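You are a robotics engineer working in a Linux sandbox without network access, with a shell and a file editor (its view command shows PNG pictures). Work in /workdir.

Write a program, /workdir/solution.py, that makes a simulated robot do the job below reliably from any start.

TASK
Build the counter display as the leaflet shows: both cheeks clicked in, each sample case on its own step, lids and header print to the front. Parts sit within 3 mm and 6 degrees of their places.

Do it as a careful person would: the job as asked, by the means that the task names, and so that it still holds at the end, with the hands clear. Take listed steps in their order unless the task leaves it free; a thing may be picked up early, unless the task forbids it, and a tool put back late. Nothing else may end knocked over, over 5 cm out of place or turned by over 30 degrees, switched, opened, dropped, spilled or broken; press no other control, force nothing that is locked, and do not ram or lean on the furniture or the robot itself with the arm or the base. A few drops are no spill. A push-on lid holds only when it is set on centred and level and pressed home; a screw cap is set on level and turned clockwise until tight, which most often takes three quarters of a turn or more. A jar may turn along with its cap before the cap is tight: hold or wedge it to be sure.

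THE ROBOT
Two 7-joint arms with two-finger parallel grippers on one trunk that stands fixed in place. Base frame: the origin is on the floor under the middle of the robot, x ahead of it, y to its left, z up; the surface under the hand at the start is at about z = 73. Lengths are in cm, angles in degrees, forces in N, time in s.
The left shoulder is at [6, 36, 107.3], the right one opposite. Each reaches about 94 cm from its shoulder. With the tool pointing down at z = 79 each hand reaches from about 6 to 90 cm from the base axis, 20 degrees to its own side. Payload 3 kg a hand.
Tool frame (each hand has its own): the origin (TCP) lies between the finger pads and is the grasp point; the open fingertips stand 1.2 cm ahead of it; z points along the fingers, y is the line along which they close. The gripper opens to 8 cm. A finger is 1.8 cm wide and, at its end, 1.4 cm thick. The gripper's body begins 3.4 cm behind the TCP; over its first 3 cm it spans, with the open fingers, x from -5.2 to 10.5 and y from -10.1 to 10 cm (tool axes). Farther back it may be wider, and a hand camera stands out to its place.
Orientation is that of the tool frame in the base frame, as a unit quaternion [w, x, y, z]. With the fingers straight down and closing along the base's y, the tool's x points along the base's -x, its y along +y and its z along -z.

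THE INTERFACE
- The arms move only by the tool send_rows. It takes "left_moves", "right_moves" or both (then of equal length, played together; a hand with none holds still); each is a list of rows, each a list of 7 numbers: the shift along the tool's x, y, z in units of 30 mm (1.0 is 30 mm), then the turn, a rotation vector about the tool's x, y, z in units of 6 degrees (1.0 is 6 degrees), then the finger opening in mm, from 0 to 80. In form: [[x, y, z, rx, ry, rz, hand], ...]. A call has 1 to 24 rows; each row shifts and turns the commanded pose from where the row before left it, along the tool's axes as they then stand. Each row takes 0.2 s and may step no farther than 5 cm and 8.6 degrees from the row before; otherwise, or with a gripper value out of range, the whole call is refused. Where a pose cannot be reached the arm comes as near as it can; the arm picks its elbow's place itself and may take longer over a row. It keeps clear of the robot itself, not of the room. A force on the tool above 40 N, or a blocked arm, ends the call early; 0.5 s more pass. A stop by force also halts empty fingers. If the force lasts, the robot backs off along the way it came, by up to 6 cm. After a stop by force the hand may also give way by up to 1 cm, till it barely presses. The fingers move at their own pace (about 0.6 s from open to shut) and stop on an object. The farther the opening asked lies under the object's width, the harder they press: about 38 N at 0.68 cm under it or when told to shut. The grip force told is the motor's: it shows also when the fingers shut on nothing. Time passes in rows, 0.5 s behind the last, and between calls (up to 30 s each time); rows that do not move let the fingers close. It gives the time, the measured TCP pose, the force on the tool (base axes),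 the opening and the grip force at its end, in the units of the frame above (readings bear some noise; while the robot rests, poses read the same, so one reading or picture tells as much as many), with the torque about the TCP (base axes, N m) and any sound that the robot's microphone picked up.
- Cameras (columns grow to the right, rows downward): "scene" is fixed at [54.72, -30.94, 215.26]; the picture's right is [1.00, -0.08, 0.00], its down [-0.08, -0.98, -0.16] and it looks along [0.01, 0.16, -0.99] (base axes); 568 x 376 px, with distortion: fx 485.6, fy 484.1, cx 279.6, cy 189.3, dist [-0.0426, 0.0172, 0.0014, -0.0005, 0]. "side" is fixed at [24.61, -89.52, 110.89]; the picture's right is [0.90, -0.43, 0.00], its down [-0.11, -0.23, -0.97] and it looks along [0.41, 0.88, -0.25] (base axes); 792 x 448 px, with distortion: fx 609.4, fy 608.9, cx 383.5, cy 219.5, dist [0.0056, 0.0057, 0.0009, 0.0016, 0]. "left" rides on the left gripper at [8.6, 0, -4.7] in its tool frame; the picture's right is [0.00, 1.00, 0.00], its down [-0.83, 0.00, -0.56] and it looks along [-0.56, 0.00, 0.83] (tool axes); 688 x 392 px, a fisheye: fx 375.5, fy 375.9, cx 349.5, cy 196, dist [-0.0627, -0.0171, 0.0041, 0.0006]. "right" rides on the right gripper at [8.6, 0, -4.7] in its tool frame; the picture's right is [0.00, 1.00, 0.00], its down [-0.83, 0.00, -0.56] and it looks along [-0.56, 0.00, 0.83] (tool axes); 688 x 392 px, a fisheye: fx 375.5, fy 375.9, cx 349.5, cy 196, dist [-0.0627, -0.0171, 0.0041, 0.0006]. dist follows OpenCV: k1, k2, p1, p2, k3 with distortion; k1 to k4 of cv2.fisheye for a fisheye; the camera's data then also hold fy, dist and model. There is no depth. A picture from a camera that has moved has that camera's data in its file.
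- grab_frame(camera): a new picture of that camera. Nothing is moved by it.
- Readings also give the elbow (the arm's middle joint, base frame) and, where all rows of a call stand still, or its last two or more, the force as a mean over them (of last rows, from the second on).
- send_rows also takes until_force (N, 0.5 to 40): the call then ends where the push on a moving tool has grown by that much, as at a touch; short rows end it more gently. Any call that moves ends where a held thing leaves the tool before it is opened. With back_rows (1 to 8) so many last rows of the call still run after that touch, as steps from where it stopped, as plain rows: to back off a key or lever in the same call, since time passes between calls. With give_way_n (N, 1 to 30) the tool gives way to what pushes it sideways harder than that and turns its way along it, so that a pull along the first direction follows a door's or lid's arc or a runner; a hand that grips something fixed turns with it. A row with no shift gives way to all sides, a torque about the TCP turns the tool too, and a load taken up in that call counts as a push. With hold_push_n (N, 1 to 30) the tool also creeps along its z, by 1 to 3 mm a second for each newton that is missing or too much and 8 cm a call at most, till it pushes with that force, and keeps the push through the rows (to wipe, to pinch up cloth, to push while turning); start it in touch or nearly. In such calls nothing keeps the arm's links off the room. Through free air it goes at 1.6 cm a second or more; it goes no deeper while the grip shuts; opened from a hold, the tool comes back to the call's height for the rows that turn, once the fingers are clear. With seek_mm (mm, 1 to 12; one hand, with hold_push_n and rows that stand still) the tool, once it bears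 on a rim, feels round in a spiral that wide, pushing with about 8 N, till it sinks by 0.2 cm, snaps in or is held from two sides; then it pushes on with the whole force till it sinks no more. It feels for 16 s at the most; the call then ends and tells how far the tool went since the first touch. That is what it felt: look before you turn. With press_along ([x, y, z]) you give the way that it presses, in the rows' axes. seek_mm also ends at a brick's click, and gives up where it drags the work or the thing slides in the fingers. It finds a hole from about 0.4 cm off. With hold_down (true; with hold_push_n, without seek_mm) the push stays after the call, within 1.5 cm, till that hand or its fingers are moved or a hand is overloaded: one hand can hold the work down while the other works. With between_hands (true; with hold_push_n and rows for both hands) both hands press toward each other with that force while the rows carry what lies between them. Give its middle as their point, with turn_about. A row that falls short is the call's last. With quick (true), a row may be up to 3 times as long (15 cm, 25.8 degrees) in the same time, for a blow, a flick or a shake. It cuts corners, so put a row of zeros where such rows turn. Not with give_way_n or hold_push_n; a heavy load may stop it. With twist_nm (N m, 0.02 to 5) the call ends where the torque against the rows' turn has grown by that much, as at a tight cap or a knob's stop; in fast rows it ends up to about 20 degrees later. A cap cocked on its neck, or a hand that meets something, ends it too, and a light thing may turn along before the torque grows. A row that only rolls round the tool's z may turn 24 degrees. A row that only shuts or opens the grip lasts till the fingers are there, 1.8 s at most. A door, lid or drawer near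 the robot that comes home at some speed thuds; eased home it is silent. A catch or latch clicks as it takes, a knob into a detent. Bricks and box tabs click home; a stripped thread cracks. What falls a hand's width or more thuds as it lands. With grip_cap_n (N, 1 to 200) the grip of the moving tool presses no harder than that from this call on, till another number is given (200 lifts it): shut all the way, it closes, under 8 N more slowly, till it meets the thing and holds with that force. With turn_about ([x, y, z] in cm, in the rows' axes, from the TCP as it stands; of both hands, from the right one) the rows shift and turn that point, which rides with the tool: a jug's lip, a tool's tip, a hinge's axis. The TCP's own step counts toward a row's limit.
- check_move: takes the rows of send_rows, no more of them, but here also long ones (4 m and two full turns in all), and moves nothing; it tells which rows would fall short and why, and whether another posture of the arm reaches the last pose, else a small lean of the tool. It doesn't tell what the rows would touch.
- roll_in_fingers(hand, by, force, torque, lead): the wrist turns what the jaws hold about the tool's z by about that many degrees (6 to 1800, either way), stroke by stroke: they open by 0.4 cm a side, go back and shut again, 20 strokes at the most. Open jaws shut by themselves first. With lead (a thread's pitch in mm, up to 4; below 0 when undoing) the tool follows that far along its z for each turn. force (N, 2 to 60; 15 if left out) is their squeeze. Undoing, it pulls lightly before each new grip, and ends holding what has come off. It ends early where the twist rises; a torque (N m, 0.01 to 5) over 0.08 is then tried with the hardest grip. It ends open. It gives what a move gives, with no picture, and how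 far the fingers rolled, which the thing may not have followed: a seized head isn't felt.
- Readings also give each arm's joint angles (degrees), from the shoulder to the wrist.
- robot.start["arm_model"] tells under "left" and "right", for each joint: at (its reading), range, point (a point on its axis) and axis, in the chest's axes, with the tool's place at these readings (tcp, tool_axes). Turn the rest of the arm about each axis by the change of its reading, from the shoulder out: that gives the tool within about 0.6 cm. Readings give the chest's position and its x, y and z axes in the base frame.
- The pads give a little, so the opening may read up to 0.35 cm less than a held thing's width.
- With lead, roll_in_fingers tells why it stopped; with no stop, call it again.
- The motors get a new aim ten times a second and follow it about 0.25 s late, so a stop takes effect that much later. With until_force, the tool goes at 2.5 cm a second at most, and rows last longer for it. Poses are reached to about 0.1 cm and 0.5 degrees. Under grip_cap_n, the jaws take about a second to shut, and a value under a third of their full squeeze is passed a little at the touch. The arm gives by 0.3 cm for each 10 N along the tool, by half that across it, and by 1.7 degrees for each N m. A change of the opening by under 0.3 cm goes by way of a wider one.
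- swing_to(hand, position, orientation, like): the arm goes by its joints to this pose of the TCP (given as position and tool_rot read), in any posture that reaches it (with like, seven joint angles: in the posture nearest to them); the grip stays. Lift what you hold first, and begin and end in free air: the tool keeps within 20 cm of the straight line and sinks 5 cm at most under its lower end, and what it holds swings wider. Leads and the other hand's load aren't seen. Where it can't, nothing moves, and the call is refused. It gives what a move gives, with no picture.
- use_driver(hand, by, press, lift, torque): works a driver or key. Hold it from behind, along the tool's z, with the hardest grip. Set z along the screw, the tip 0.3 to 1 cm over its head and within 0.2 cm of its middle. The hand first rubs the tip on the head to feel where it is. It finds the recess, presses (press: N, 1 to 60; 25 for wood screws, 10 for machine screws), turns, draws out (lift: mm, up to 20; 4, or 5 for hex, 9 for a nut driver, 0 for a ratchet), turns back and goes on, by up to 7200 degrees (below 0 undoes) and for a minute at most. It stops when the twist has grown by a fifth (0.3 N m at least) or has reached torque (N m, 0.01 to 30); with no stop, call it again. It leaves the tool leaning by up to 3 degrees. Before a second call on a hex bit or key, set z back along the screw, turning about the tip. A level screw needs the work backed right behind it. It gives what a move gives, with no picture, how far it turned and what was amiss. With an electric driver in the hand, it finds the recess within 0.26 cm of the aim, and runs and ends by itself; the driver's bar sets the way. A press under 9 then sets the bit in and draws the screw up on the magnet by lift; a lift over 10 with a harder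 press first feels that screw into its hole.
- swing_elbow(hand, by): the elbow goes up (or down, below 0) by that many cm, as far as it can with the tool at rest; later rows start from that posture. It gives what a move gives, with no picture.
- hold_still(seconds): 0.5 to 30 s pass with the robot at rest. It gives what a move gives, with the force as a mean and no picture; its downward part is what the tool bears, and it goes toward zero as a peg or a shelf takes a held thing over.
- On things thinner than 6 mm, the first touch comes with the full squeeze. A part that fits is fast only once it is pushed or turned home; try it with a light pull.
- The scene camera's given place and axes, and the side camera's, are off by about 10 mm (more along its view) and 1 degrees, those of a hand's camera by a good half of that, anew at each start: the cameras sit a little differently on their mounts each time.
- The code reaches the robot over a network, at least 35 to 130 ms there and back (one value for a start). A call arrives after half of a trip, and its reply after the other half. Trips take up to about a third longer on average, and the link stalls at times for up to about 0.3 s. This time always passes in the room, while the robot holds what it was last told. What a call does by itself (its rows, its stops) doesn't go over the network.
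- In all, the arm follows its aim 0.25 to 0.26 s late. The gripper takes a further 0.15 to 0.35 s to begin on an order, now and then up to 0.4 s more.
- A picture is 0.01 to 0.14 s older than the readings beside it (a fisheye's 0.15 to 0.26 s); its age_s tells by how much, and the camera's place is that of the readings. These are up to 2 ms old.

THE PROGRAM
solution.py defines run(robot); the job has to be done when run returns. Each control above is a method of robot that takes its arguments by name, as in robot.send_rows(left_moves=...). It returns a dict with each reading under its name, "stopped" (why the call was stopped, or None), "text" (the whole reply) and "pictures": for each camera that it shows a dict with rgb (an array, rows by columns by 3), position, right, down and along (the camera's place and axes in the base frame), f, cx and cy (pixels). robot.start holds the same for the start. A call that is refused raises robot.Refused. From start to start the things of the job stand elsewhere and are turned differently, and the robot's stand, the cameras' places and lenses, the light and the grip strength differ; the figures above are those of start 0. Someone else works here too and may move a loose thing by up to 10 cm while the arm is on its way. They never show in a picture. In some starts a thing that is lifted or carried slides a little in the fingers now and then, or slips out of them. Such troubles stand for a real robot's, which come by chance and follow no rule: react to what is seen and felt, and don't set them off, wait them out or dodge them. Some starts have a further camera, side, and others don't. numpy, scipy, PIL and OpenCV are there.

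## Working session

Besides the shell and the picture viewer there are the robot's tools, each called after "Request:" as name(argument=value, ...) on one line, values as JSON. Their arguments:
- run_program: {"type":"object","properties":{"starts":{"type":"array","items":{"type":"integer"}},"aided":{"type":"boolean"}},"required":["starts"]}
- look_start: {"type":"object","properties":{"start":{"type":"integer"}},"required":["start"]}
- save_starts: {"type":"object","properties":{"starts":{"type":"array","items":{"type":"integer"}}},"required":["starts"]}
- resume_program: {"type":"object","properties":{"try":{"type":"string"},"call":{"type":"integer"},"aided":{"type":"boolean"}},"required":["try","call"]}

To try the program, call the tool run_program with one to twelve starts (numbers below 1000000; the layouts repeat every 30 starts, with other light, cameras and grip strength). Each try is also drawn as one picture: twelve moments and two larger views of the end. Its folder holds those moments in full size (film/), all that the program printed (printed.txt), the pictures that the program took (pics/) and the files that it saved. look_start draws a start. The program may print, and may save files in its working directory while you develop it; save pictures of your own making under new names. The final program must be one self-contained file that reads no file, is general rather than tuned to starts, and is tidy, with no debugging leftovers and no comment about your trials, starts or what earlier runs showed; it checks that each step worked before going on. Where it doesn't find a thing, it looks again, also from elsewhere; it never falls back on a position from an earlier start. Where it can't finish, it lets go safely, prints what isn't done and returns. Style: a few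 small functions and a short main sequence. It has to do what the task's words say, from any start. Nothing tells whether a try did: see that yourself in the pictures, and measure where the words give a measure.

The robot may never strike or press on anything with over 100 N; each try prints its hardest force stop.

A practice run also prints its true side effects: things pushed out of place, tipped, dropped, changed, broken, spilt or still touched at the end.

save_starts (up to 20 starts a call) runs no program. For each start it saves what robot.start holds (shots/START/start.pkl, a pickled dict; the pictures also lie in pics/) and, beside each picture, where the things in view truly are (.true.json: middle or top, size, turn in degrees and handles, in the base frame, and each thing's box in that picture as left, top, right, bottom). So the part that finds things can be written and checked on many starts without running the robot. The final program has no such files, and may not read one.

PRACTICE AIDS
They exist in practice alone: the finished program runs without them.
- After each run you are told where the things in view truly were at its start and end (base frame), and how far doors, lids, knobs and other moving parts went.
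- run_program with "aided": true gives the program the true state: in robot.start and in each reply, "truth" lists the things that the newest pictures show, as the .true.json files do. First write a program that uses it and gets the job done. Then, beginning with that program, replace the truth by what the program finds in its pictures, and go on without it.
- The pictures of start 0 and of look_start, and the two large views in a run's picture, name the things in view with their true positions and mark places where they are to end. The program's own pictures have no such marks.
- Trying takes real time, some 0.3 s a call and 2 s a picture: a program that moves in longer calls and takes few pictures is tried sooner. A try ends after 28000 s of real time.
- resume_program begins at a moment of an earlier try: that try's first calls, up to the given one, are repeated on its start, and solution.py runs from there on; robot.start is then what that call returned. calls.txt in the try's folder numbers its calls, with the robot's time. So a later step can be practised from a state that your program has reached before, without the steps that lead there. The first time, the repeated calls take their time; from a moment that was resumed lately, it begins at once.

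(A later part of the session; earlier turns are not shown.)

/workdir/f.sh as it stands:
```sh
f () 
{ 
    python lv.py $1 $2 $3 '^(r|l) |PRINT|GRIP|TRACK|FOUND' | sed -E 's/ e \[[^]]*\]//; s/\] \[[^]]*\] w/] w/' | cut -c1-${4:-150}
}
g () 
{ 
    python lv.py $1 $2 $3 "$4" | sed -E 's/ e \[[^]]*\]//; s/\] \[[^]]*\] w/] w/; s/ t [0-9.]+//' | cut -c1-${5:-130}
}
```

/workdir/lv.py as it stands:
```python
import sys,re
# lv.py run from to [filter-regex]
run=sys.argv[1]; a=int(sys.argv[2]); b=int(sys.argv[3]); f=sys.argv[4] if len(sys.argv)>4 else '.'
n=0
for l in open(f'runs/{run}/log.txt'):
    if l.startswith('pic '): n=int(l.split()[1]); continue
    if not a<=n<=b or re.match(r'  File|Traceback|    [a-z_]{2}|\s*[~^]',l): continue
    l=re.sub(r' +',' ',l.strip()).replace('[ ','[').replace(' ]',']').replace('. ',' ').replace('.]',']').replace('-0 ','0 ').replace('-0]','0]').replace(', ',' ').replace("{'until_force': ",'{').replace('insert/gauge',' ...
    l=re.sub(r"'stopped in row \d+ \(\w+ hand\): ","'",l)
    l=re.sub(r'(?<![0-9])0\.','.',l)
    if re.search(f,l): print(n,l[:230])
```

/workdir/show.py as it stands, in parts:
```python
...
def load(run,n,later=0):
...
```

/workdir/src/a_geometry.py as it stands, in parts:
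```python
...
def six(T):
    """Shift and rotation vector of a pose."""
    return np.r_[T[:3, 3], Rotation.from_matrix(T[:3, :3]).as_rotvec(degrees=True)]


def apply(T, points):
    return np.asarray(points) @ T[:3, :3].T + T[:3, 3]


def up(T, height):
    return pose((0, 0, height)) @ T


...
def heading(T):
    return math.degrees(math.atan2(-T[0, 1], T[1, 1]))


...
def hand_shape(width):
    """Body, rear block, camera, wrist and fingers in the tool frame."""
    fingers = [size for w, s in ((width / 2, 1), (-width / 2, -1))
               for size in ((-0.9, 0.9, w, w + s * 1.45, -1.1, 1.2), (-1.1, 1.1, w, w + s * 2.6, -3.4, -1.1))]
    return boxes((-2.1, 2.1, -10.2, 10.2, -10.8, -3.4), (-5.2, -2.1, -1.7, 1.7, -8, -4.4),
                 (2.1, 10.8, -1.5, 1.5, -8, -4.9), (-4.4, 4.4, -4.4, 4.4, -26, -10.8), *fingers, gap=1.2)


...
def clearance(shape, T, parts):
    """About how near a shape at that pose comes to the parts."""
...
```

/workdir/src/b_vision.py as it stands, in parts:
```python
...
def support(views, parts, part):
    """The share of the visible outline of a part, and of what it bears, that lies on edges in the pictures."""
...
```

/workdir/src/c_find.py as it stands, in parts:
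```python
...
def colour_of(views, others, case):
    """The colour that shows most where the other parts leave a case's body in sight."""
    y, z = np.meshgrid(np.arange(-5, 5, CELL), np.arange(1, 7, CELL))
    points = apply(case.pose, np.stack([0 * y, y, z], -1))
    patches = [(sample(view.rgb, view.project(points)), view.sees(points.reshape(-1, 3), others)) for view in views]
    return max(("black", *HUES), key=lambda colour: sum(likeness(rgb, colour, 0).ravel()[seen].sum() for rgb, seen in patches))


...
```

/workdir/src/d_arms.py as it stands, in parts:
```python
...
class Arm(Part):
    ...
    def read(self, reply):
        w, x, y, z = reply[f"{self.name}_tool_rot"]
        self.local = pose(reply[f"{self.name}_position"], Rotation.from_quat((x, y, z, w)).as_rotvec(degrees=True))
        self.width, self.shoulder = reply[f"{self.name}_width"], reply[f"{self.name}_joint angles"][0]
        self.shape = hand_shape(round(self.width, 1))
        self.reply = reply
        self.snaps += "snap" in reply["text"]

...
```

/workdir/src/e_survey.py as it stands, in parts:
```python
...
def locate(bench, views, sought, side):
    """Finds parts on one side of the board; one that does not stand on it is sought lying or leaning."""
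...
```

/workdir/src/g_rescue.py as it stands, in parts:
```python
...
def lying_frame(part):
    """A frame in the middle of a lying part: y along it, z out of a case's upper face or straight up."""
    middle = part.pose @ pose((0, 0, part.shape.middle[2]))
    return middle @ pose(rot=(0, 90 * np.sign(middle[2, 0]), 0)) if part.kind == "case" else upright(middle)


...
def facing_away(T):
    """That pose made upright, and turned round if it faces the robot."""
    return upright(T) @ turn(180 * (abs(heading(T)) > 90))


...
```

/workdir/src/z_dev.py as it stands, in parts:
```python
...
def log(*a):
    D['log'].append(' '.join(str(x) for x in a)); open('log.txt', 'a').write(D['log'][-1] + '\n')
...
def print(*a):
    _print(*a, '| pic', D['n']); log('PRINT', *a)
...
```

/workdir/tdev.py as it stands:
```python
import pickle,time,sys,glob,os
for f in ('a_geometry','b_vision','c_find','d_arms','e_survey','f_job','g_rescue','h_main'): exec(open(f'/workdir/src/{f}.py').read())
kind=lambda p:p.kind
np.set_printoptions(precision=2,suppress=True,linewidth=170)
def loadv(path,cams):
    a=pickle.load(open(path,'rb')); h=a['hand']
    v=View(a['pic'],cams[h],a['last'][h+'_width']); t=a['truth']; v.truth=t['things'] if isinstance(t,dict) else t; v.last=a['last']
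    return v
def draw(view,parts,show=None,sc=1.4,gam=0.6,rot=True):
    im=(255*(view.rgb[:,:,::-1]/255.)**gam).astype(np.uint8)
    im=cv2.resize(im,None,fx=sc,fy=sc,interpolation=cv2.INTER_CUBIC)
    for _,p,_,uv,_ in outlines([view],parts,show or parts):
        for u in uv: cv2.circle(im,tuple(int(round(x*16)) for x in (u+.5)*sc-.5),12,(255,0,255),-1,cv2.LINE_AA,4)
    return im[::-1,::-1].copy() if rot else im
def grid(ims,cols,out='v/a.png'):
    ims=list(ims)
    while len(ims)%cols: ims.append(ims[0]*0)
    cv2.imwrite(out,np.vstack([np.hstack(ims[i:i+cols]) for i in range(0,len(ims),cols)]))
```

View /workdir/v/a.png

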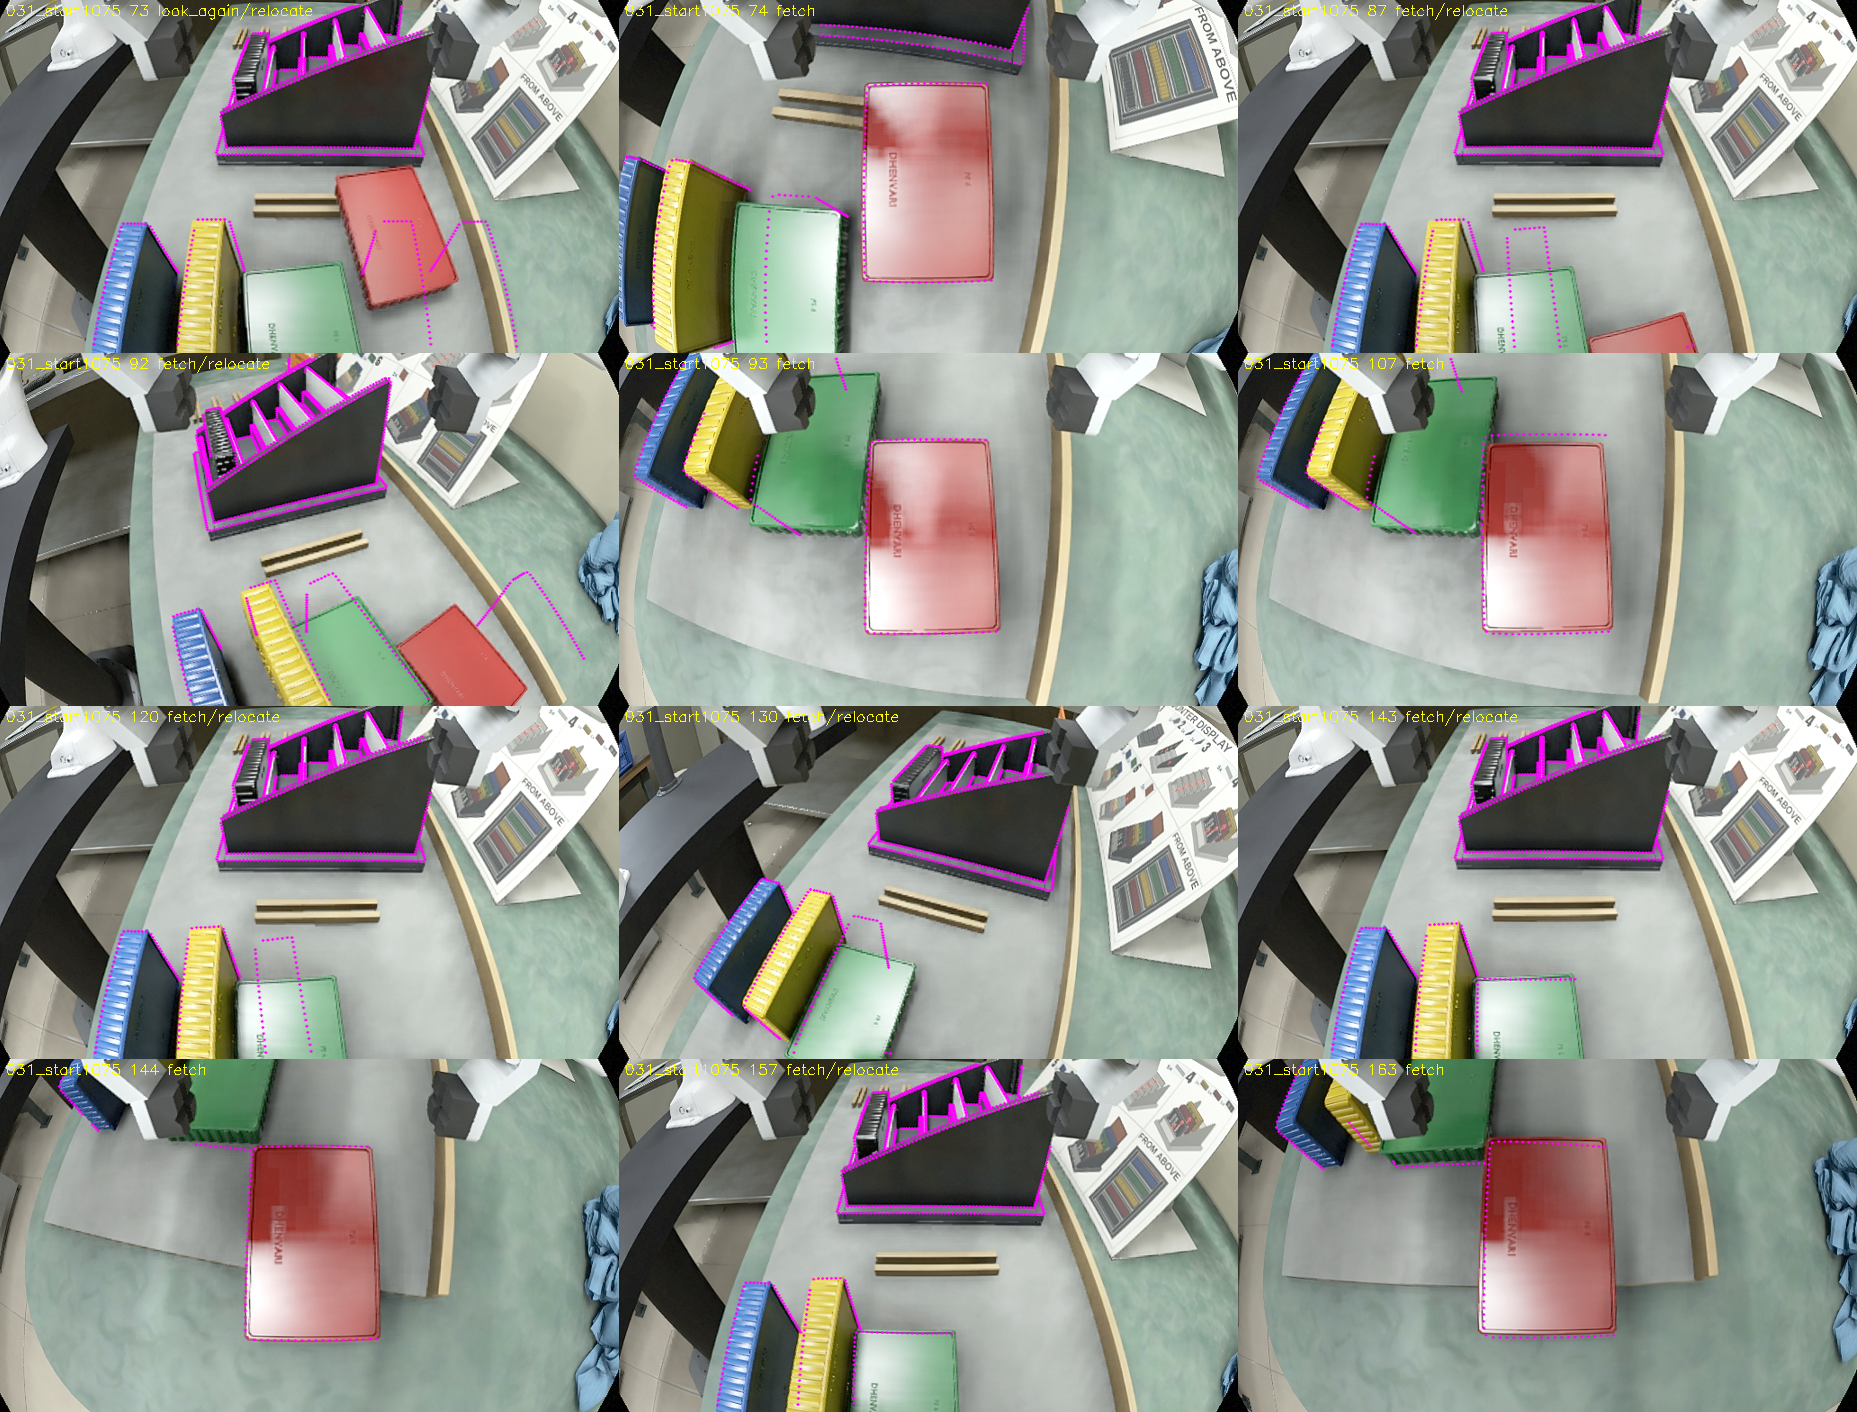

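```bash
cd /workdir && export OMP_NUM_THREADS=1; . ./f.sh; g 031_start1075 66 222 'PRINT|GRIP|FOUND|TRACK (fetch|hand_over|insert/gauge|inspect (red|green))|contrast' 130 | head -70; ls t*.py | tr '\n' ' '; grep -l "locate" t*.py
```

```text
66 PRINT the red case slipped out of the right hand
73 FOUND [('red case' .95)]
74 TRACK fetch red case moved [0 -.04 -.04 .06 .02 0] err None sup .86
74 PRINT the red case lies where the fingers cannot get at it
81 FOUND [('red case' .91)]
82 TRACK fetch red case moved [0 .07 -.03 .95 -.01 -.01] err None sup .86
87 FOUND [('red case' .35)]
87 PRINT the red case was not found
92 FOUND [('red case' .92)]
93 TRACK fetch red case moved [0 -.01 .02 -.46 -.03 .02] err None sup .78
93 contrast red case 1.2423369668349353
93 contrast red case 1.0879645645722782
93 PRINT the fingers find no room at the red case
100 FOUND [('red case' .92)]
101 TRACK fetch red case moved [0 .07 -.04 .06 .01 0] err None sup .62
106 FOUND [('red case' .92)]
107 TRACK fetch red case moved [0 .1 -.06 .01 -.02 .01] err None sup .71
107 contrast red case 1.3396788226860303
107 contrast red case .8905034969619892
107 PRINT the fingers find no room at the red case
114 FOUND [('red case' .93)]
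115 TRACK fetch red case moved [0 .05 .03 .39 -.01 0] err None sup .84
120 FOUND [('red case' .57)]
120 PRINT the red case was not found
125 FOUND [('red case' .48)]
125 PRINT the red case was not found
130 FOUND [('red case' .47)]
130 PRINT the red case was not found
137 FOUND [('red case' .95)]
138 TRACK fetch red case moved [0 .06 0 .41 .01 -.01] err None sup .84
143 FOUND [('red case' .92)]
144 TRACK fetch red case moved [0 -.01 .01 -.69 .03 -.02] err None sup .86
144 contrast red case 1.0994540227049956
144 contrast red case .8656797451621729
144 PRINT the fingers missed the red case
151 FOUND [('red case' .95)]
152 TRACK fetch red case moved [0 .06 0 .38 -.02 .03] err None sup .86
157 FOUND [('red case' .48)]
157 PRINT the red case was not found
162 FOUND [('red case' .91)]
163 TRACK fetch red case moved [0 .38 .13 -.15 0 0] err None sup .88
163 contrast red case 1.1208119432378727
163 contrast red case 1.080270801494369
163 PRINT the fingers find no room at the red case
170 FOUND [('red case' .91)]
171 TRACK fetch red case moved [0 .07 -.01 .37 -.05 .07] err None sup .88
171 contrast red case 1.000587608423925
171 contrast red case .9960799468590141
171 GRIP red case left [0 5.4 6.79] tips 5.40 lean 15 cpu .2
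173 TRACK hand_over red case moved [-.34 .23 -.06 -.22 .51 .21] err None sup .82
173 GRIP red case left [0 5.4 6.79] tips 5.40 lean 15 cpu .2
174 TRACK hand_over red case moved [.04 -.06 -.04 -.19 -.14 .37] err None sup .85
174 GRIP red case left [0 5.4 6.79] tips 5.40 lean 15 cpu .1
177 TRACK inspect red case moved [-.14 -.31 0 0 0 -.48] err None sup .87
177 contrast red case 6.3908207765184155
177 GRIP red case right [0 0 7.55] tips 6.35 lean 0 cpu .4
179 TRACK inspect red case moved [0 .07 0 0 0 .35] err None sup .88
179 contrast red case 6.530680786635939
180 contrast yellow case 12.001090926344052
180 GRIP yellow case right [0 0 7.55] tips 6.35 lean 0 cpu .4
184 contrast yellow case 8.071341856375328
185 TRACK fetch green case moved [0 -.01 .18 -2.92 -.01 .02] err None sup .86
190 FOUND [('green case' .91)]
191 TRACK fetch green case moved [0 0 .02 .28 -.06 .07] err None sup .88
191 contrast green case 1.1046070124373513
191 contrast green case 1.1565552062110007
191 GRIP green case left [0 5.4 6.79] tips 5.40 lean 15 cpu .2
193 TRACK hand_over green case moved [-.06 .28 -.37 -.01 .53 -.02] err None sup .81
193 GRIP green case left [0 5.4 6.84] tips 5.40 lean 20 cpu .3
194 TRACK hand_over green case moved [-.02 -.01 .03 -.12 -.17 -.24] err None sup .83
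t1.py t10.py t11.py t12.py t13.py t14.py t15.py t16.py t17.py t18.py t19.py t2.py t20.py t21.py t22.py t23.py t24.py t25.py t26.py t27.py t28.py t29.py t3.py t30.py t31.py t32.py t33.py t34.py t35.py t36.py t37.py t38.py t39.py t4.py t40.py t41.py t42.py t43.py t44.py t45.py t46.py t47.py t48.py t49.py t5.py t50.py t51.py t52.py t53.py t54.py t55.py t56.py t57.py t58.py t59.py t6.py t60.py t61.py t62.py t63.py t64.py t65.py t66.py t67.py t68.py t69.py t7.py t70.py t71.py t72.py t73.py t74.py t75.py t76.py t77.py t8.py t9.py tdev.py t29.py
t34.py
t36.py
t37.py
t39.py
t61.py
t62.py
t64.py
```

```bash
cd /workdir && export OMP_NUM_THREADS=1; cat > t78.py <<'E'
from show import *
for run,n in (('031_start1085',33),('031_start1085',41),('031_start1079',31),('031_start1079',39)):
    v,P,A=load(run,n); h=[p for p in P if p.name=='header'][0]; T=A['left'].pose
    print(run,n,six(T),heading(T),six(h.pose),[round(clearance(hand_shape(2.2),up(T,-d),[h]),2) for d in (0,1,2,3,3.5)])
    print(apply(inv(up(T,-2.6))@h.pose,[(0,6.55,15.2),(0,-6.55,15.2)]), v.last['left_joint angles'])
E
python t78.py; grep -h -A1 "WANT white lip" runs/03*/log.txt | grep -A1 -E "WANT white lip \[ *3\.[0-9]+ +27" | grep GRIP | sort | sed 's/cpu.*//' | uniq -c; . ./f.sh;  g 031_start1075 194 210 '^l .*(set_down|insert)|PRINT|GRIP|FOUND|TRACK .*case|contrast' 130 | head -60; python show.py 031_start1075 3 0.9 196 198 200 031_start1085:33 031_start1085:41 031_start1085:36
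```

```text
031_start1085 33 [  71.7    24.15   80.57 -127.38 -127.02   -0.18] -90.16208098070415 [77.39 15.09 74.18  0.08  0.22  0.55] [np.float64(0.39), np.float64(0.39), np.float64(0.38), np.float64(0.38), np.float64(0.38)]
[[ -2.48   5.7  -11.43]
 [-15.58   5.86 -11.44]] [5.0, 41.6, 5.7, 98.8, -6.0, 39.9, -76.4]
031_start1085 41 [ 71.64  22.97  80.62 124.7  124.88  -5.48] -89.92254730647139 [77.42 14.13 74.1  -0.44 -3.29 -0.09] [np.float64(0.4), np.float64(0.41), np.float64(0.4), np.float64(0.35), np.float64(0.35)]
[[ -3.14   4.9  -10.99]
 [-16.19   4.86  -9.96]] [27.5, 43.5, -19.0, 98.1, 26.9, 42.1, -96.8]
031_start1079 31 [  71.73   29.32   80.5  -127.1  -127.46   -0.18] -89.8379760077813 [77.4  20.21 74.21 -0.06 -1.57  0.43] [np.float64(0.45), np.float64(0.45), np.float64(0.45), np.float64(0.44), np.float64(0.45)]
[[ -2.54   5.21 -11.49]
 [-15.64   5.28 -11.52]] [8.8, 40.5, -3.2, 100.8, 3.2, 38.7, -86.1]
031_start1079 39 [ 71.8   28.08  80.54 124.8  124.62  -5.3 ] -90.07745269352861 [77.33 19.34 74.3   0.2  -2.81  0.22] [np.float64(0.42), np.float64(0.4), np.float64(0.22), np.float64(0.23), np.float64(0.23)]
[[ -3.23   4.78 -11.32]
 [-16.28   4.85 -10.15]] [27.0, 43.8, -23.1, 99.3, 31.3, 42.8, -104.0]
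      2 GRIP white lip left [0.   0.   2.87] tips 1.60 lean 5 
     21 GRIP white lip left [0.   1.25 2.8 ] tips 1.60 lean 0 
194 TRACK hand_over green case moved [-.02 -.01 .03 -.12 -.17 -.24] err None sup .83
194 GRIP green case left [0 5.4 6.84] tips 5.40 lean 20 cpu .2
194 l insert 3 [52.76 .65 105.62] F [.4 -.2 -1.2] w 2.58
194 l insert 11 [67.1 6.27 99.6] F [.2 .0 -1.0] w 2.58
194 l insert 1 [67.01 6.15 98.09] F [.0 .4 .3] w 2.58
195 l insert/set_down 2 [66.85 6.29 95.73] F [.3 .4 -1.1] w 2.58
195 l insert/set_down 1 [66.77 6.17 95.61] F [.2 .1 -.6] w 2.58
195 l insert/set_down 20 {4} [66.81 6.21 94.87] F [.0 1.5 -.9] w 2.58 ['touch']
195 l insert 3 [66.73 6.11 96.81] F [-.4 -.2 -1.4] w 2.57
195 l insert 1 [66.76 6.1 99.74] F [-.4 1.6 -.5] w 2.57
195 l insert 1 [66.97 6.03 99.76] F [.6 .2 -.8] w 2.57
195 l insert 1 [67.02 6.19 98] F [-.2 .2 -.9] w 2.57
197 TRACK gauge green case moved [0 -1.04 .5 -.93 .01 0] err None sup .67
197 l insert/set_down 2 [66.85 7.06 95.24] F [.0 .6 -.1] w 2.57
197 l insert/set_down 1 [66.7 7.12 95.28] F [.0 -.6 -.6] w 2.57
197 l insert/set_down 19 {4} [66.8 7.18 94.26] F [.9 -.5 .0] w 2.56 ['touch']
197 l insert 3 [66.7 7.15 96.25] F [.4 .9 -.6] w 2.56
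197 l insert 1 [66.73 7.15 99.3] F [.7 .3 -1.0] w 2.56
197 l insert 1 [67.03 7.04 99.37] F [-.2 -.3 -.3] w 2.56
197 l insert 1 [66.89 7.11 97.62] F [-.2 .0 -.6] w 2.56
199 TRACK gauge green case moved [0 -.11 .07 -.59 .01 0] err None sup .78
199 l insert/set_down 2 [66.75 7.1 95.22] F [-.2 .1 .0] w 2.58
199 l insert/set_down 19 {4} [66.81 7.11 94.28] F [.1 -.2 -.1] w 2.57 ['touch']
199 l insert 3 [66.8 7.14 96.35] F [-.6 .2 -2.0] w 2.57
199 l insert 1 [66.84 7.07 99.33] F [.2 .1 -.7] w 2.57
199 l insert 1 [67.02 7.13 99.37] F [.3 .2 -.5] w 2.57
199 l insert 1 [66.96 7.1 97.66] F [.4 -.6 -.5] w 2.57
201 TRACK gauge green case moved [0 -.05 .13 -.5 .01 0] err None sup .77
201 l insert/set_down 2 [66.84 7.23 95.05] F [-.3 -.2 -.1] w 2.57
201 l insert/set_down 1 [66.7 7.21 95.14] F [-.2 -.1 -1.3] w 2.57
201 l insert/set_down 1 [66.74 7.08 95.1] F [.6 .4 -.7] w 2.57
201 l insert/set_down 19 {4} [66.82 7.13 94.3] F [.0 -.4 -.7] w 2.56 ['touch']
201 PRINT the green case does not go in
202 l insert 3 [44.92 41.89 112.11] F [-.1 .0 -.1] w 2.56
202 l insert 15 [66.99 7.1 99.05] F [-.6 .2 -1.3] w 2.56
202 l insert 1 [66.97 7.11 97.59] F [-.4 .9 -.8] w 2.56
203 l insert/set_down 2 [66.94 7.1 95.2] F [-.3 .2 -1.0] w 2.56
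203 l insert/set_down 1 [66.87 7.22 95.16] F [.3 -.1 -1.4] w 2.56
203 l insert/set_down 1 [66.82 7.19 95.19] F [-.7 -.5 .1] w 2.56
203 l insert/set_down 1 [66.72 7.15 95.15] F [.3 1.1 .2] w 2.56
203 l insert/set_down 1 [66.79 7.1 95.1] F [-.1 -.2 -.7] w 2.56
203 l insert/set_down 19 {4} [66.89 7.13 91.49] F [-1.1 .1 -.2] w 2.53 ['touch']
203 l insert 3 [66.84 7.12 93.52] F [.3 .0 -.6] w 2.53
203 l insert 2 [66.83 7.21 99.51] F [-.6 -.3 -.5] w 2.49
203 l insert 1 [66.98 7.25 99.48] F [-.2 -.2 -.2] w 2.49
203 l insert 1 [67.06 7.05 97.72] F [.2 .1 -.2] w 2.46
205 TRACK gauge green case moved [0 .32 -.1 -.06 0 .03] err None sup .87
205 l insert/set_down 2 [66.72 6.77 95.2] F [.7 .9 -.7] w 2.46
205 l insert/set_down 19 {4} [66.69 6.71 89.6] F [.5 -.7 -.3] w 2.46
205 l insert/set_down 4 [66.67 6.68 89.6] F [-.9 -1.0 -.3] w 3.25
205 l insert/set_down 4 [66.71 6.76 89.62] F [.6 -.3 .3] w 2.49
205 l insert/set_down 1 [66.7 6.78 89.89] F [.1 -.1 -1.1] w 2.49
205 l insert/set_down 1 [66.95 6.78 89.75] F [-2.3 -.8 -.1] w 2.49
205 l insert/set_down 1 [66.96 6.81 89.76] F [-1.6 -2.8 -1.7] w 2.48
207 TRACK inspect green case moved [0 -.19 0 0 0 .58] err None sup .86
207 contrast green case 5.395029911587412
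207 GRIP green case left [0 0 7.55] tips 6.35 lean 0 cpu .6
207 l insert 1 [67.04 .57 89.94] F [-.7 .1 -.2] w 2.48
207 l insert/set_down 1 [66.88 .7 89.94] F [-.4 -.5 -.7] w 2.48
207 l insert/set_down 1 {4} [66.88 .7 89.92] F [.4 -.6 -.5] w 2.48
```

View /workdir/v/a.png

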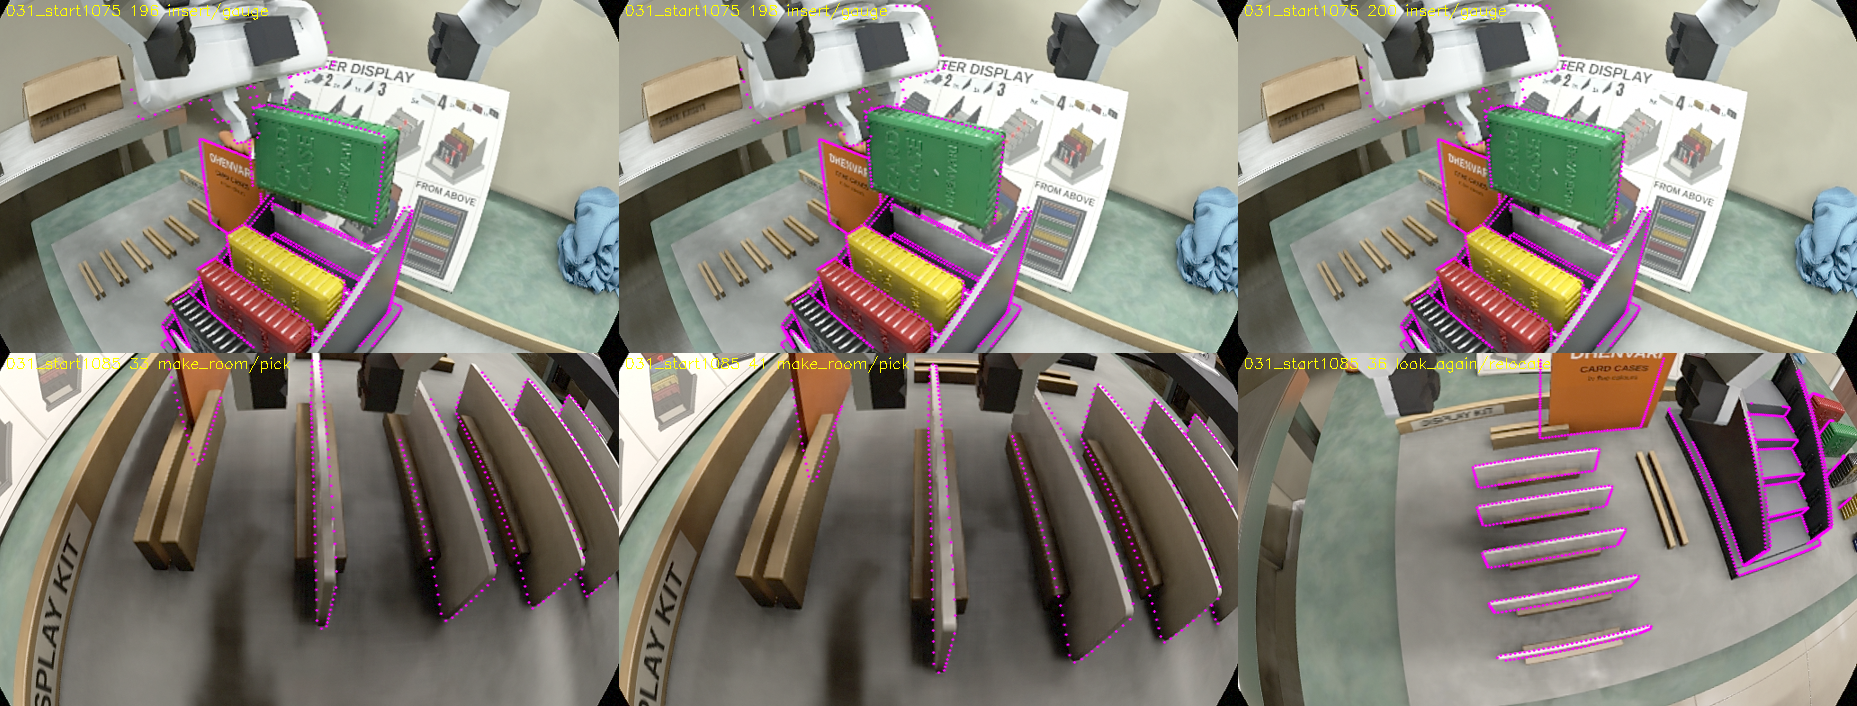

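```bash
cd /workdir && export OMP_NUM_THREADS=1; for r in runs/029* runs/03*; do echo -n "$(basename $r) "; grep -m1 "TRACK read_face header" $r/log.txt | cut -c23-110; echo; done | grep moved; cat > t79.py <<'E'
from show import *
import re
for f in sorted(glob.glob('runs/029*/log.txt')+glob.glob('runs/03*/log.txt')):
    L=open(f).read().split('\n'); run=f.split('/')[1]
    i=[k for k,l in enumerate(L) if l.startswith('TRACK make_room/pick white lip')]
    if not i: continue
    n=[int(l.split()[1]) for l in L[:i[0]] if l.startswith('pic ')][-1]
    v,P,A=load(run,n); h=[p for p in P if p.name=='header'][0]; T=A['left'].pose
    print(run,n,T[:2,3],apply(inv(up(T,77-T[2,3]))@h.pose,(0,6.55,15.2)))
E
python t79.py
```

```text
029_start1000  moved [-0.02 -0.2  -0.01  0.   -0.05  0.01] err None sup 0.82
029_start1004  moved [ 0.02 -0.27  0.    0.    1.75  0.1 ] err None sup 0.85
029_start1010  moved [-0.04 -0.01 -0.01  0.    0.45  0.05] err None sup 0.85
029_start1013  moved [-0.01 -0.09 -0.01  0.    0.28 -0.1 ] err None sup 0.84
029_start1021  moved [-0.03 -0.34 -0.    0.    0.06 -0.01] err None sup 0.84
029_start1024  moved [ 0.02 -0.22 -0.   -0.    0.12  0.11] err None sup 0.75
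029_start1029  moved [ 0.12 -0.04 -0.    0.01  0.78 -1.18] err None sup 0.76
030_start1031  moved [-0.01 -0.91  0.    0.    2.3   0.28] err None sup 0.87
030_start1033  moved [-0.1  -0.9   0.    0.01  2.04  0.59] err None sup 0.87
030_start1035  moved [-0.04 -0.65  0.    0.    2.23  0.27] err None sup 0.88
030_start1036  moved [ 0.02 -1.03  0.    0.01  1.9   0.52] err None sup 0.67
030_start1037  moved [ 0.   -0.96  0.    0.    1.81  0.14] err None sup 0.87
030_start1041  moved [-0.13 -0.36 -0.   -0.   -0.79  0.39] err None sup 0.79
030_start1046  moved [-0.02 -0.96 -0.01 -0.02 -0.69  1.87] err None sup 0.87
030_start1048  moved [ 0.04 -0.99 -0.    0.    0.09  0.55] err None sup 0.88
030_start1050  moved [-0.13 -0.75 -0.   -0.   -0.19  0.35] err None sup 0.85
030_start1056  moved [-0.06 -0.85 -0.    0.    2.02  2.29] err None sup 0.75
030_start1057  moved [ 0.08 -0.97  0.01 -0.01 -3.27  0.24] err None sup 0.87
031_start1068  moved [-0.01 -0.72 -0.01  0.    0.21  0.41] err None sup 0.87
031_start1069  moved [ 0.02 -0.89  0.    0.01 -2.31 -0.26] err None sup 0.89
031_start1072  moved [-0.09 -0.   -0.    0.    0.82  0.17] err None sup 0.80
031_start1074  moved [-0.01 -0.83 -0.   -0.    1.05  0.48] err None sup 0.86
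031_start1075  moved [ 0.1  -0.78 -0.   -0.01  0.48  1.02] err None sup 0.87
031_start1077  moved [ 0.03 -0.65  0.   -0.    0.59  0.61] err None sup 0.87
031_start1079  moved [-0.   -0.23 -0.01  0.   -0.17 -0.04] err None sup 0.85
031_start1082  moved [-0.03 -0.74 -0.   -0.   -1.99  0.06] err None sup 0.87
031_start1083  moved [-0.15 -0.87 -0.    0.    0.12  0.37] err None sup 0.86
031_start1085  moved [ 0.04 -0.37  0.    0.01  0.59 -0.36] err None sup 0.87
029_start1000 31 [66.87 24.23] [ -3.03   5.34 -12.18]
029_start1001 31 [66.65 29.3 ] [ -3.36   5.67 -12.16]
029_start1004 31 [56.75 19.32] [ -3.29   5.57 -12.15]
029_start1005 33 [56.62 24.2 ] [ -3.15   6.06 -12.16]
029_start1010 31 [76.82 19.1 ] [ -3.18   5.88 -12.17]
029_start1013 45 [76.77 19.31] [ -3.34   5.99 -12.14]
029_start1016 33 [71.79 19.06] [ -2.26   6.1  -12.27]
029_start1018 31 [76.68 34.01] [ -2.91   5.89 -12.2 ]
029_start1021 33 [66.89 29.22] [ -3.2    4.74 -12.14]
029_start1024 33 [61.66 29.3 ] [ -3.24   5.98 -12.1 ]
029_start1027 31 [76.64 19.03] [ -3.06   5.64 -12.15]
029_start1029 31 [66.54 29.37] [ -3.48   5.84 -12.14]
030_start1031 31 [66.79 29.38] [ -2.63   5.63 -12.39]
030_start1032 61 [71.77 19.38] [ -2.7    5.96 -12.34]
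030_start1033 31 [61.74 19.29] [ -2.54   5.51 -12.43]
030_start1035 31 [56.68 24.24] [ -2.76   5.66 -12.39]
030_start1036 31 [71.62 19.22] [ -2.41   5.85 -12.39]
030_start1037 31 [66.6  29.35] [ -2.7    5.75 -12.38]
030_start1041 31 [76.68 24.27] [ -2.79   5.94 -12.39]
030_start1046 31 [71.63 19.38] [ -2.61   6.12 -12.37]
030_start1048 31 [76.61 34.33] [ -2.57   6.15 -12.36]
030_start1050 31 [71.75 19.21] [ -2.59   5.59 -12.39]
030_start1056 31 [76.75 24.12] [ -2.43   5.62 -12.39]
030_start1057 33 [76.81 19.4 ] [ -2.76   5.92 -12.37]
031_start1068 31 [61.72 29.24] [ -2.72   5.95 -12.37]
031_start1069 33 [66.65 19.31] [ -2.72   5.7  -12.39]
031_start1072 33 [66.78 34.16] [ -2.24   6.26 -12.4 ]
031_start1074 31 [66.92 24.22] [ -2.55   5.65 -12.47]
031_start1075 31 [66.64 29.32] [ -2.65   6.03 -12.42]
031_start1077 31 [71.66 19.  ] [ -2.3    5.99 -12.37]
031_start1079 31 [71.73 29.32] [ -2.54   5.22 -12.39]
031_start1082 37 [66.7  34.33] [ -2.66   6.15 -12.39]
031_start1083 33 [71.54 19.44] [ -2.77   5.88 -12.37]
031_start1085 33 [71.7  24.15] [ -2.48   5.7  -12.4 ]
```

```bash
cd /workdir && export OMP_NUM_THREADS=1; cat t62.py | head -40; cat > t80.py <<'E'
from show import *
import tdev
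run,last=sys.argv[1],int(sys.argv[2])
v,P,A=load(run,last); vs=[load(run,n)[0] for n in range(last-4,last)]+[v]
class B: pass
b=B(); b.parts=P; b.foot=P[0]; b.board=load(run,16)[1][0].pose
side=-1
_r=tdev.refined
def rr(views,parts,part,T,tilted):
    s,Q=_r(views,parts,part,T,tilted); print('   ',part.name,tilted,apply(T,(0,0,4)),'%.2f'%T[2,0],'->',apply(Q,(0,0,4)),'%.2f'%Q[2,0],round(support(views,parts,part),2),round(s,2),colour_of(views,[p for p in parts if p is not part],part)); return s,Q
tdev.refined=rr
loose=[p for p in P if p.kind=='case' and p.base is None]
print([(p.name,round(support(vs,P,p),2)) for p in loose])
locate(b,vs,[p for p in loose if p.name.startswith(sys.argv[3]) or support(vs,P,p)<float(sys.argv[4])],side)
E
python t80.py 031_start1075 73 red 0.5
```

```text
# locate benchmark: t62.py i j k...
from show import *
ev=pickle.load(open('ev.pkl','rb'))
class Rb: start=pickle.load(open('shots/0/start.pkl','rb'))
def setup(i):
    run,ns,name=ev[i]; V=[load(run,n) for n in ns]; views=[v[0] for v in V]; P=V[-1][1]
    b=Bench(Rb); b.foot=P[0]; b.parts=P; 
    first=pickle.load(open(f'runs/{run}/p020.pkl','rb'))['state'][0]; b.board=first[0][1]
    T={}
    for v in views:
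        for t in v.truth: T[(t['name'],tuple(np.round(t['centre'],0)))]=t
    for p in P[1:]: p.place=np.eye(4)
    def err(p):
        key={'case': p.name.split()[0] + ' sample', 'lip': 'lip'}.get(p.kind, p.name); c=apply(p.pose,(0,0,p.shape.size[2]/2))
        ts=[t for t in T.values() if key in t['name']]
        if not ts: return 99,None
        t=min(ts,key=lambda t:norm(c-t['centre'])); return norm(c-t['centre']),t
    cands=[p for p in P if p.name==name and p.base is None]
    if not cands: return None
    part=max(cands,key=lambda p:err(p)[0])
    return b,views,part,err
if __name__=='__main__':
  ims=[]
  for i in (map(int,sys.argv[1:]) if sys.argv[1:] else range(len(ev))):
    s=setup(i)
    if not s: continue
    b,views,part,err=s; side=side_of(b,part); t0=time.process_time()
    loose=[o for o in b.parts if o.place is not None and o.base is None and side_of(b,o)==side]
    sought=[o for o in loose if o is part or support(views,b.parts,o)<0.5]
    locate(b,views,sought,side)
    out=[]
    for p in sought:
        e,t=err(p); dup=min([norm((p.pose-o.pose)[:3,3]) for o in b.parts if o is not p])<1
        out.append(f"{'*'*(p is part)}{p.name} sup {support(views,b.parts,p):.2f} err {e:.2f} tilt {math.degrees(math.acos(min(1,p.pose[2,2]))):.0f}/{t and t['tilt']}"+' DUP'*int(dup)+(' BAD' if e>.5 else ''))
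    print(i,ev[i][0],'; '.join(out),f'cpu {time.process_time()-t0:.0f}',flush=True)
    ims.append(draw(views[1],b.parts,sc=.75))
  if ims: grid(ims,3)
[('blue case', 0.9), ('green case', 0.24), ('yellow case', 0.56), ('red case', 0.27)]
    red case False [ 72.69 -27.85  78.18] -0.00 -> [ 70.74 -28.39  78.18] 0.00 0.34 0.34 red
    green case False [ 66.54 -27.45  78.19] -0.00 -> [ 64.73 -27.43  78.19] -0.00 0.25 0.0 black
    red case False [ 70.74 -28.39  78.18] 0.00 -> [ 70.61 -26.85  78.18] -0.00 0.39 0.39 red
    red case True [ 70.61 -26.85  78.18] -0.00 -> [ 72.84 -26.79  78.91] 0.65 0.48 0.0 yellow
    red case True [ 68.59 -18.5   75.43] 1.00 -> [ 68.67 -18.4   76.02] 0.99 0.91 0.91 red
    red case True [ 68.39 -18.3   76.63] 1.00 -> [ 68.65 -18.4   76.08] 0.99 0.94 0.94 red
    red case True [ 68.8 -18.7  76.2] 1.00 -> [ 68.68 -18.4   76.1 ] 0.99 0.9 0.9 red
    red case True [ 69.28 -18.41  76.2 ] 1.00 -> [ 68.62 -18.28  75.65] 0.98 0.83 0.0 red
    red case True [ 71.2 -20.3  75.4] 1.00 -> [ 71.12 -20.02  75.85] 0.98 0.78 0.78 red
    red case True [ 70.98 -20.11  75.4 ] 1.00 -> [ 71.28 -20.74  75.26] 0.87 0.58 0.0 red
    green case False [ 64.73 -27.43  78.19] 0.00 -> [ 63.14 -27.68  78.19] 0.00 0.29 0.29 green
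    green case True [ 63.14 -27.68  78.19] 0.00 -> [ 62.61 -27.77  77.36] 0.55 0.32 0.0 green
    green case True [ 68.8 -18.7  76.2] 1.00 -> [ 68.57 -18.4   76.03] 0.99 0.93 0.0 black
    green case True [ 69.28 -18.41  76.2 ] 1.00 -> [ 69.42 -17.92  76.14] 0.75 0.39 0.0 red
    green case True [ 71.2 -20.3  75.4] 1.00 -> [ 71.09 -20.04  75.92] 0.98 0.82 0.0 yellow
    green case True [ 70.98 -20.11  75.4 ] 1.00 -> [ 71.5  -20.1   75.21] 0.84 0.52 0.0 yellow
```

```bash
cd /workdir && export OMP_NUM_THREADS=1; (python t62.py > /tmp/before.txt 2>&1 &) ; . ./f.sh; g 031_start1075 74 191 '^r fetch(/drag)? .*\{|^r fetch 4 |PRINT' 140 | grep -v "not found"; python - <<'E'
from show import *
b=load('031_start1075',16)[1][0].pose
for n in (82,83,93,101,102,107,115,116,138,139,144,152,153,163,171,185,186,191):
    P=load('031_start1075',n)[1]; p=[p for p in P if p.name==('red case' if n<180 else 'green case')][0]; print(n,six(inv(b)@facing_away(lying_frame(p))),lying_frame(p)[2,2].round(4))
E
grep -h -E " fetch [0-9]+ \{'until_force': 10|fetch 4 " runs/02[0-8]*/log.txt runs/030*/log.txt | grep -B1 "fetch 4 " | grep -A1 until | sed -E 's/F \[[^]]*\] \[[^]]*\]//' | cut -c1-160 | head -40
```

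```text
74 PRINT the red case lies where the fingers cannot get at it
82 r fetch/drag 10 {3} [68.67 -18.33 79.05] F [.5 -.6 1.0] w 3.98 ['touch']
82 r fetch/drag 38 {'hold_push_n': 6} [68.72 -36.27 77.92] F [-.2 2.0 5.8] w 3.94
93 PRINT the fingers find no room at the red case
101 r fetch/drag 10 {3} [68.88 -33.13 78.78] F [-.1 -.1 -.2] w 3.99
107 PRINT the fingers find no room at the red case
115 r fetch/drag 10 {3} [68.84 -33.2 77.94] F [.2 .2 .6] w 3.94 ['touch']
115 r fetch/drag 11 {'hold_push_n': 6} [68.76 -37.24 77.92] F [.4 1.7 5.6] w 3.92
138 r fetch/drag 10 {3} [68.73 -37.23 77.94] F [.2 -1.0 1.1] w 3.96 ['touch']
138 r fetch/drag 10 {'hold_push_n': 6} [68.69 -41.13 77.9] F [.2 1.0 5.4] w 3.96
144 r fetch 26 {10} [68.02 -41.26 77.7] F [.4 -1.6 -.5] w 7.97
144 r fetch 18 {10} [70.22 -41 77.78] F [-.4 -.5 -.3] w 7.97
144 r fetch 8 {10} [71.05 -40.68 77.87] F [-1.8 -.9 8.0] w 7.96
144 r fetch 11 {10} [71.33 -40.7 77.82] F [-.9 -1.4 2.4] w 7.95 ['touch']
144 r fetch 4 [71.37 -40.69 77.95] F [.4 -.3 1.8] w .83 ['the force on the tool passed its limit at 40 N (the readings are from after the st
144 PRINT the fingers missed the red case
152 r fetch/drag 10 {3} [73.51 -40.3 77.93] F [.7 -1.0 .3] w 4.01 ['touch']
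152 r fetch/drag 14 {'hold_push_n': 6} [67.48 -40.32 77.95] F [2.0 .1 5.3] w 4.01
163 PRINT the fingers find no room at the red case
171 r fetch 25 {10} [66.74 -40.29 77.71] F [-.6 -.9 -.5] w 8.01
171 r fetch 18 {10} [69.01 -40.31 77.72] F [-.5 -.6 .1] w 8.01
171 r fetch 8 {10} [69.82 -40.4 77.4] F [.9 -.2 .2] w 8.01
171 r fetch 9 {10} [70.22 -40.3 76.42] F [.3 .0 .7] w 8.01
171 r fetch 4 [70.22 -40.3 76.42] F [-.8 .0 .7] w 7.95
185 r fetch/drag 10 {3} [59.58 -28.44 77.95] F [.3 .0 .6] w 3.98 ['touch']
185 r fetch/drag 11 {'hold_push_n': 6} [63.51 -28.46 77.92] F [-.5 -.2 5.9] w 3.98
191 r fetch 26 {10} [62.58 -28.75 77.71] F [1.0 -1.0 .4] w 7.97
191 r fetch 18 {10} [64.73 -28.74 77.77] F [1.0 .0 -.5] w 7.97
191 r fetch 9 {10} [65.69 -28.65 77.85] F [-2.5 -.4 7.8] w 7.96
191 r fetch 11 {10} [66.07 -28.67 76.51] F [-.5 -.3 6.0] w 8.0
191 r fetch 4 [66.03 -28.64 76.28] F [-.6 1.2 3.7] w 7.95
82 [  5.86 -18.87   1.75  -0.    -0.     9.45] 0.9959
83 [  5.89 -36.86   1.74  -0.    -0.    10.4 ] 0.9959
93 [  5.94 -33.78   1.25  -0.    -0.     9.56] 1.0
101 [  6.02 -33.81   2.07  -0.    -0.     9.74] 0.9788
102 [  6.06 -37.74   2.09  -0.    -0.     9.8 ] 0.9787
107 [  6.02 -33.84   2.    -0.    -0.     9.83] 0.9802
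115 [  5.99 -33.76   1.25  -0.    -0.     9.76] 1.0
116 [  5.96 -37.74   1.25  -0.    -0.    10.15] 1.0
138 [  5.91 -37.72   1.25  -0.    -0.     9.63] 1.0
139 [  5.91 -41.7    1.25  -0.    -0.    10.04] 1.0
144 [  5.89 -41.68   1.25  -0.    -0.     9.95] 1.0
152 [ 10.63 -40.79   1.25   0.    -0.     0.04] 1.0
153 [  4.64 -40.75   1.25   0.    -0.     0.42] 1.0
163 [  4.68 -41.04   0.75   0.    -0.     0.01] 0.9945
171 [  4.71 -40.91   1.25   0.    -0.    -0.29] 1.0
185 [ -3.14 -29.12   0.96  -0.    -0.     3.6 ] 0.9908
186 [  0.67 -28.93   0.98   0.    -0.     0.71] 0.9908
191 [  0.52 -29.21   1.25   0.    -0.    -0.22] 1.0
    r fetch 9 {'until_force': 10} [ 69.37 -38.12  78.01] e [ 0.15  0.05  0.71  0.26 -0.58  0.02]  w 7.98 t 2911.4 ['stopped in row 9 (right hand): touch']
    r fetch 4  [ 69.32 -38.11  78.04] e [-0.05  0.01  0.03 -0.08  0.57  0.03]  w 0.0 t 2913.8 
--
    r fetch 11 {'until_force': 10} [ 69.29 -38.57  77.93] e [ 0.35 -0.02  1.7   0.13  0.64 -0.18]  w 7.96 t 2993.6 ['stopped in row 6 (right hand): touch']
    r fetch 4  [ 69.26 -38.62  77.93] e [-0.03 -0.05  0.   -0.03 -0.81 -0.08]  w 0.0 t 2996.0 
--
    r fetch 12 {'until_force': 10} [ 74.34 -38.06  77.77] e [-0.52 -0.09  1.65  0.22 -1.06  0.21]  w 8.03 t 3101.6 ['stopped in row 4 (right hand): touch']
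    r fetch 4  [ 74.24 -38.02  77.83] e [-0.1   0.04  0.06 -0.33  0.48 -0.08]  w 7.91 t 3103.2 
--
    r fetch 29 {'until_force': 10} [ 57.18 -45.39  76.41] e [-0.01  0.01 -0.04  0.31 -0.01 -0.02]  w 8.0 t 665.0 
    r fetch 4  [ 57.19 -45.39  76.43] e [ 0.    0.    0.    0.05 -0.25 -0.17]  w 7.95 t 666.8 
--
    r fetch 9 {'until_force': 10} [ 86.47 -23.12  78.09] e [ 0.05 -0.02 -0.06  0.12 -0.11  0.17]  w 7.99 t 728.4 
    r fetch 4  [ 87.13 -23.16  79.23] e [ 0.68 -0.05  1.12 -0.1  -1.52 -0.05]  w 3.23 t 730.9 
--
    r fetch 15 {'until_force': 10} [ 72.75 -21.82  78.78] e [-0.01 -0.22  1.64 -0.37 -2.42 -0.19]  w 8.0 t 1485.8 ['stopped in row 8 (right hand): touch']
    r fetch 4  [ 72.79 -21.87  78.81] e [ 0.04 -0.05  0.03 -0.24  0.58 -0.11]  w 0.78 t 1487.0 ['stopped in row 1 (right hand): the force on the tool passed its
--
    r fetch 9 {'until_force': 10} [ 70.18 -24.44  77.79] e [ 0.05  0.05  0.44  0.21 -0.76 -0.03]  w 7.93 t 367.8 
    r fetch 4  [ 70.08 -24.45  77.95] e [-0.08  0.01  0.33  0.23  0.51 -0.02]  w 0.0 t 369.3 ['stopped in row 1 (right hand): the force on the tool passed its l
--
    r fetch 12 {'until_force': 10} [ 75.22 -48.78  77.74] e [-0.52  0.04  1.29 -0.03 -1.16  0.18]  w 7.99 t 750.7 ['stopped in row 5 (right hand): touch']
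    r fetch 4  [ 75.16 -48.72  77.76] e [-0.06  0.06  0.02  0.16  0.33  0.  ]  w 7.88 t 752.5 
--
    r fetch 15 {'until_force': 10} [ 74.92 -37.41  77.62] e [-1.12 -0.03  1.4   0.06 -2.83 -0.02]  w 8.02 t 1218.1 ['stopped in row 4 (right hand): touch']
    r fetch 4  [ 74.9  -37.49  77.62] e [-0.02 -0.08  0.   -0.    0.   -0.  ]  w 7.91 t 1219.7 
--
    r fetch 9 {'until_force': 10} [ 48.76 -25.67  76.38] e [ 0.05 -0.06 -0.06 -0.26  0.05 -0.18]  w 8.01 t 1458.9 
    r fetch 4  [ 48.76 -25.68  76.38] e [ 0.02 -0.03 -0.02 -0.1   0.02 -0.07]  w 7.94 t 1460.7 
--
    r fetch 9 {'until_force': 10} [ 69.66 -51.38  76.66] e [-0.01 -0.05  0.2   0.03 -0.05 -0.04]  w 8.02 t 960.8 
    r fetch 4  [ 69.66 -51.38  76.63] e [-0.01 -0.02  0.05  0.01 -0.02 -0.02]  w 7.99 t 962.6 
--
    r fetch 14 {'until_force': 10} [ 70.19 -27.52  77.6 ] e [-0.3  -0.02  1.38  0.39 -0.86 -0.06]  w 8.0 t 887.8 ['stopped in row 6 (right hand): touch']
    r fetch 4  [ 70.16 -27.54  77.67] e [-0.03 -0.02  0.07 -0.19  0.31 -0.  ]  w 7.9 t 889.5 
```

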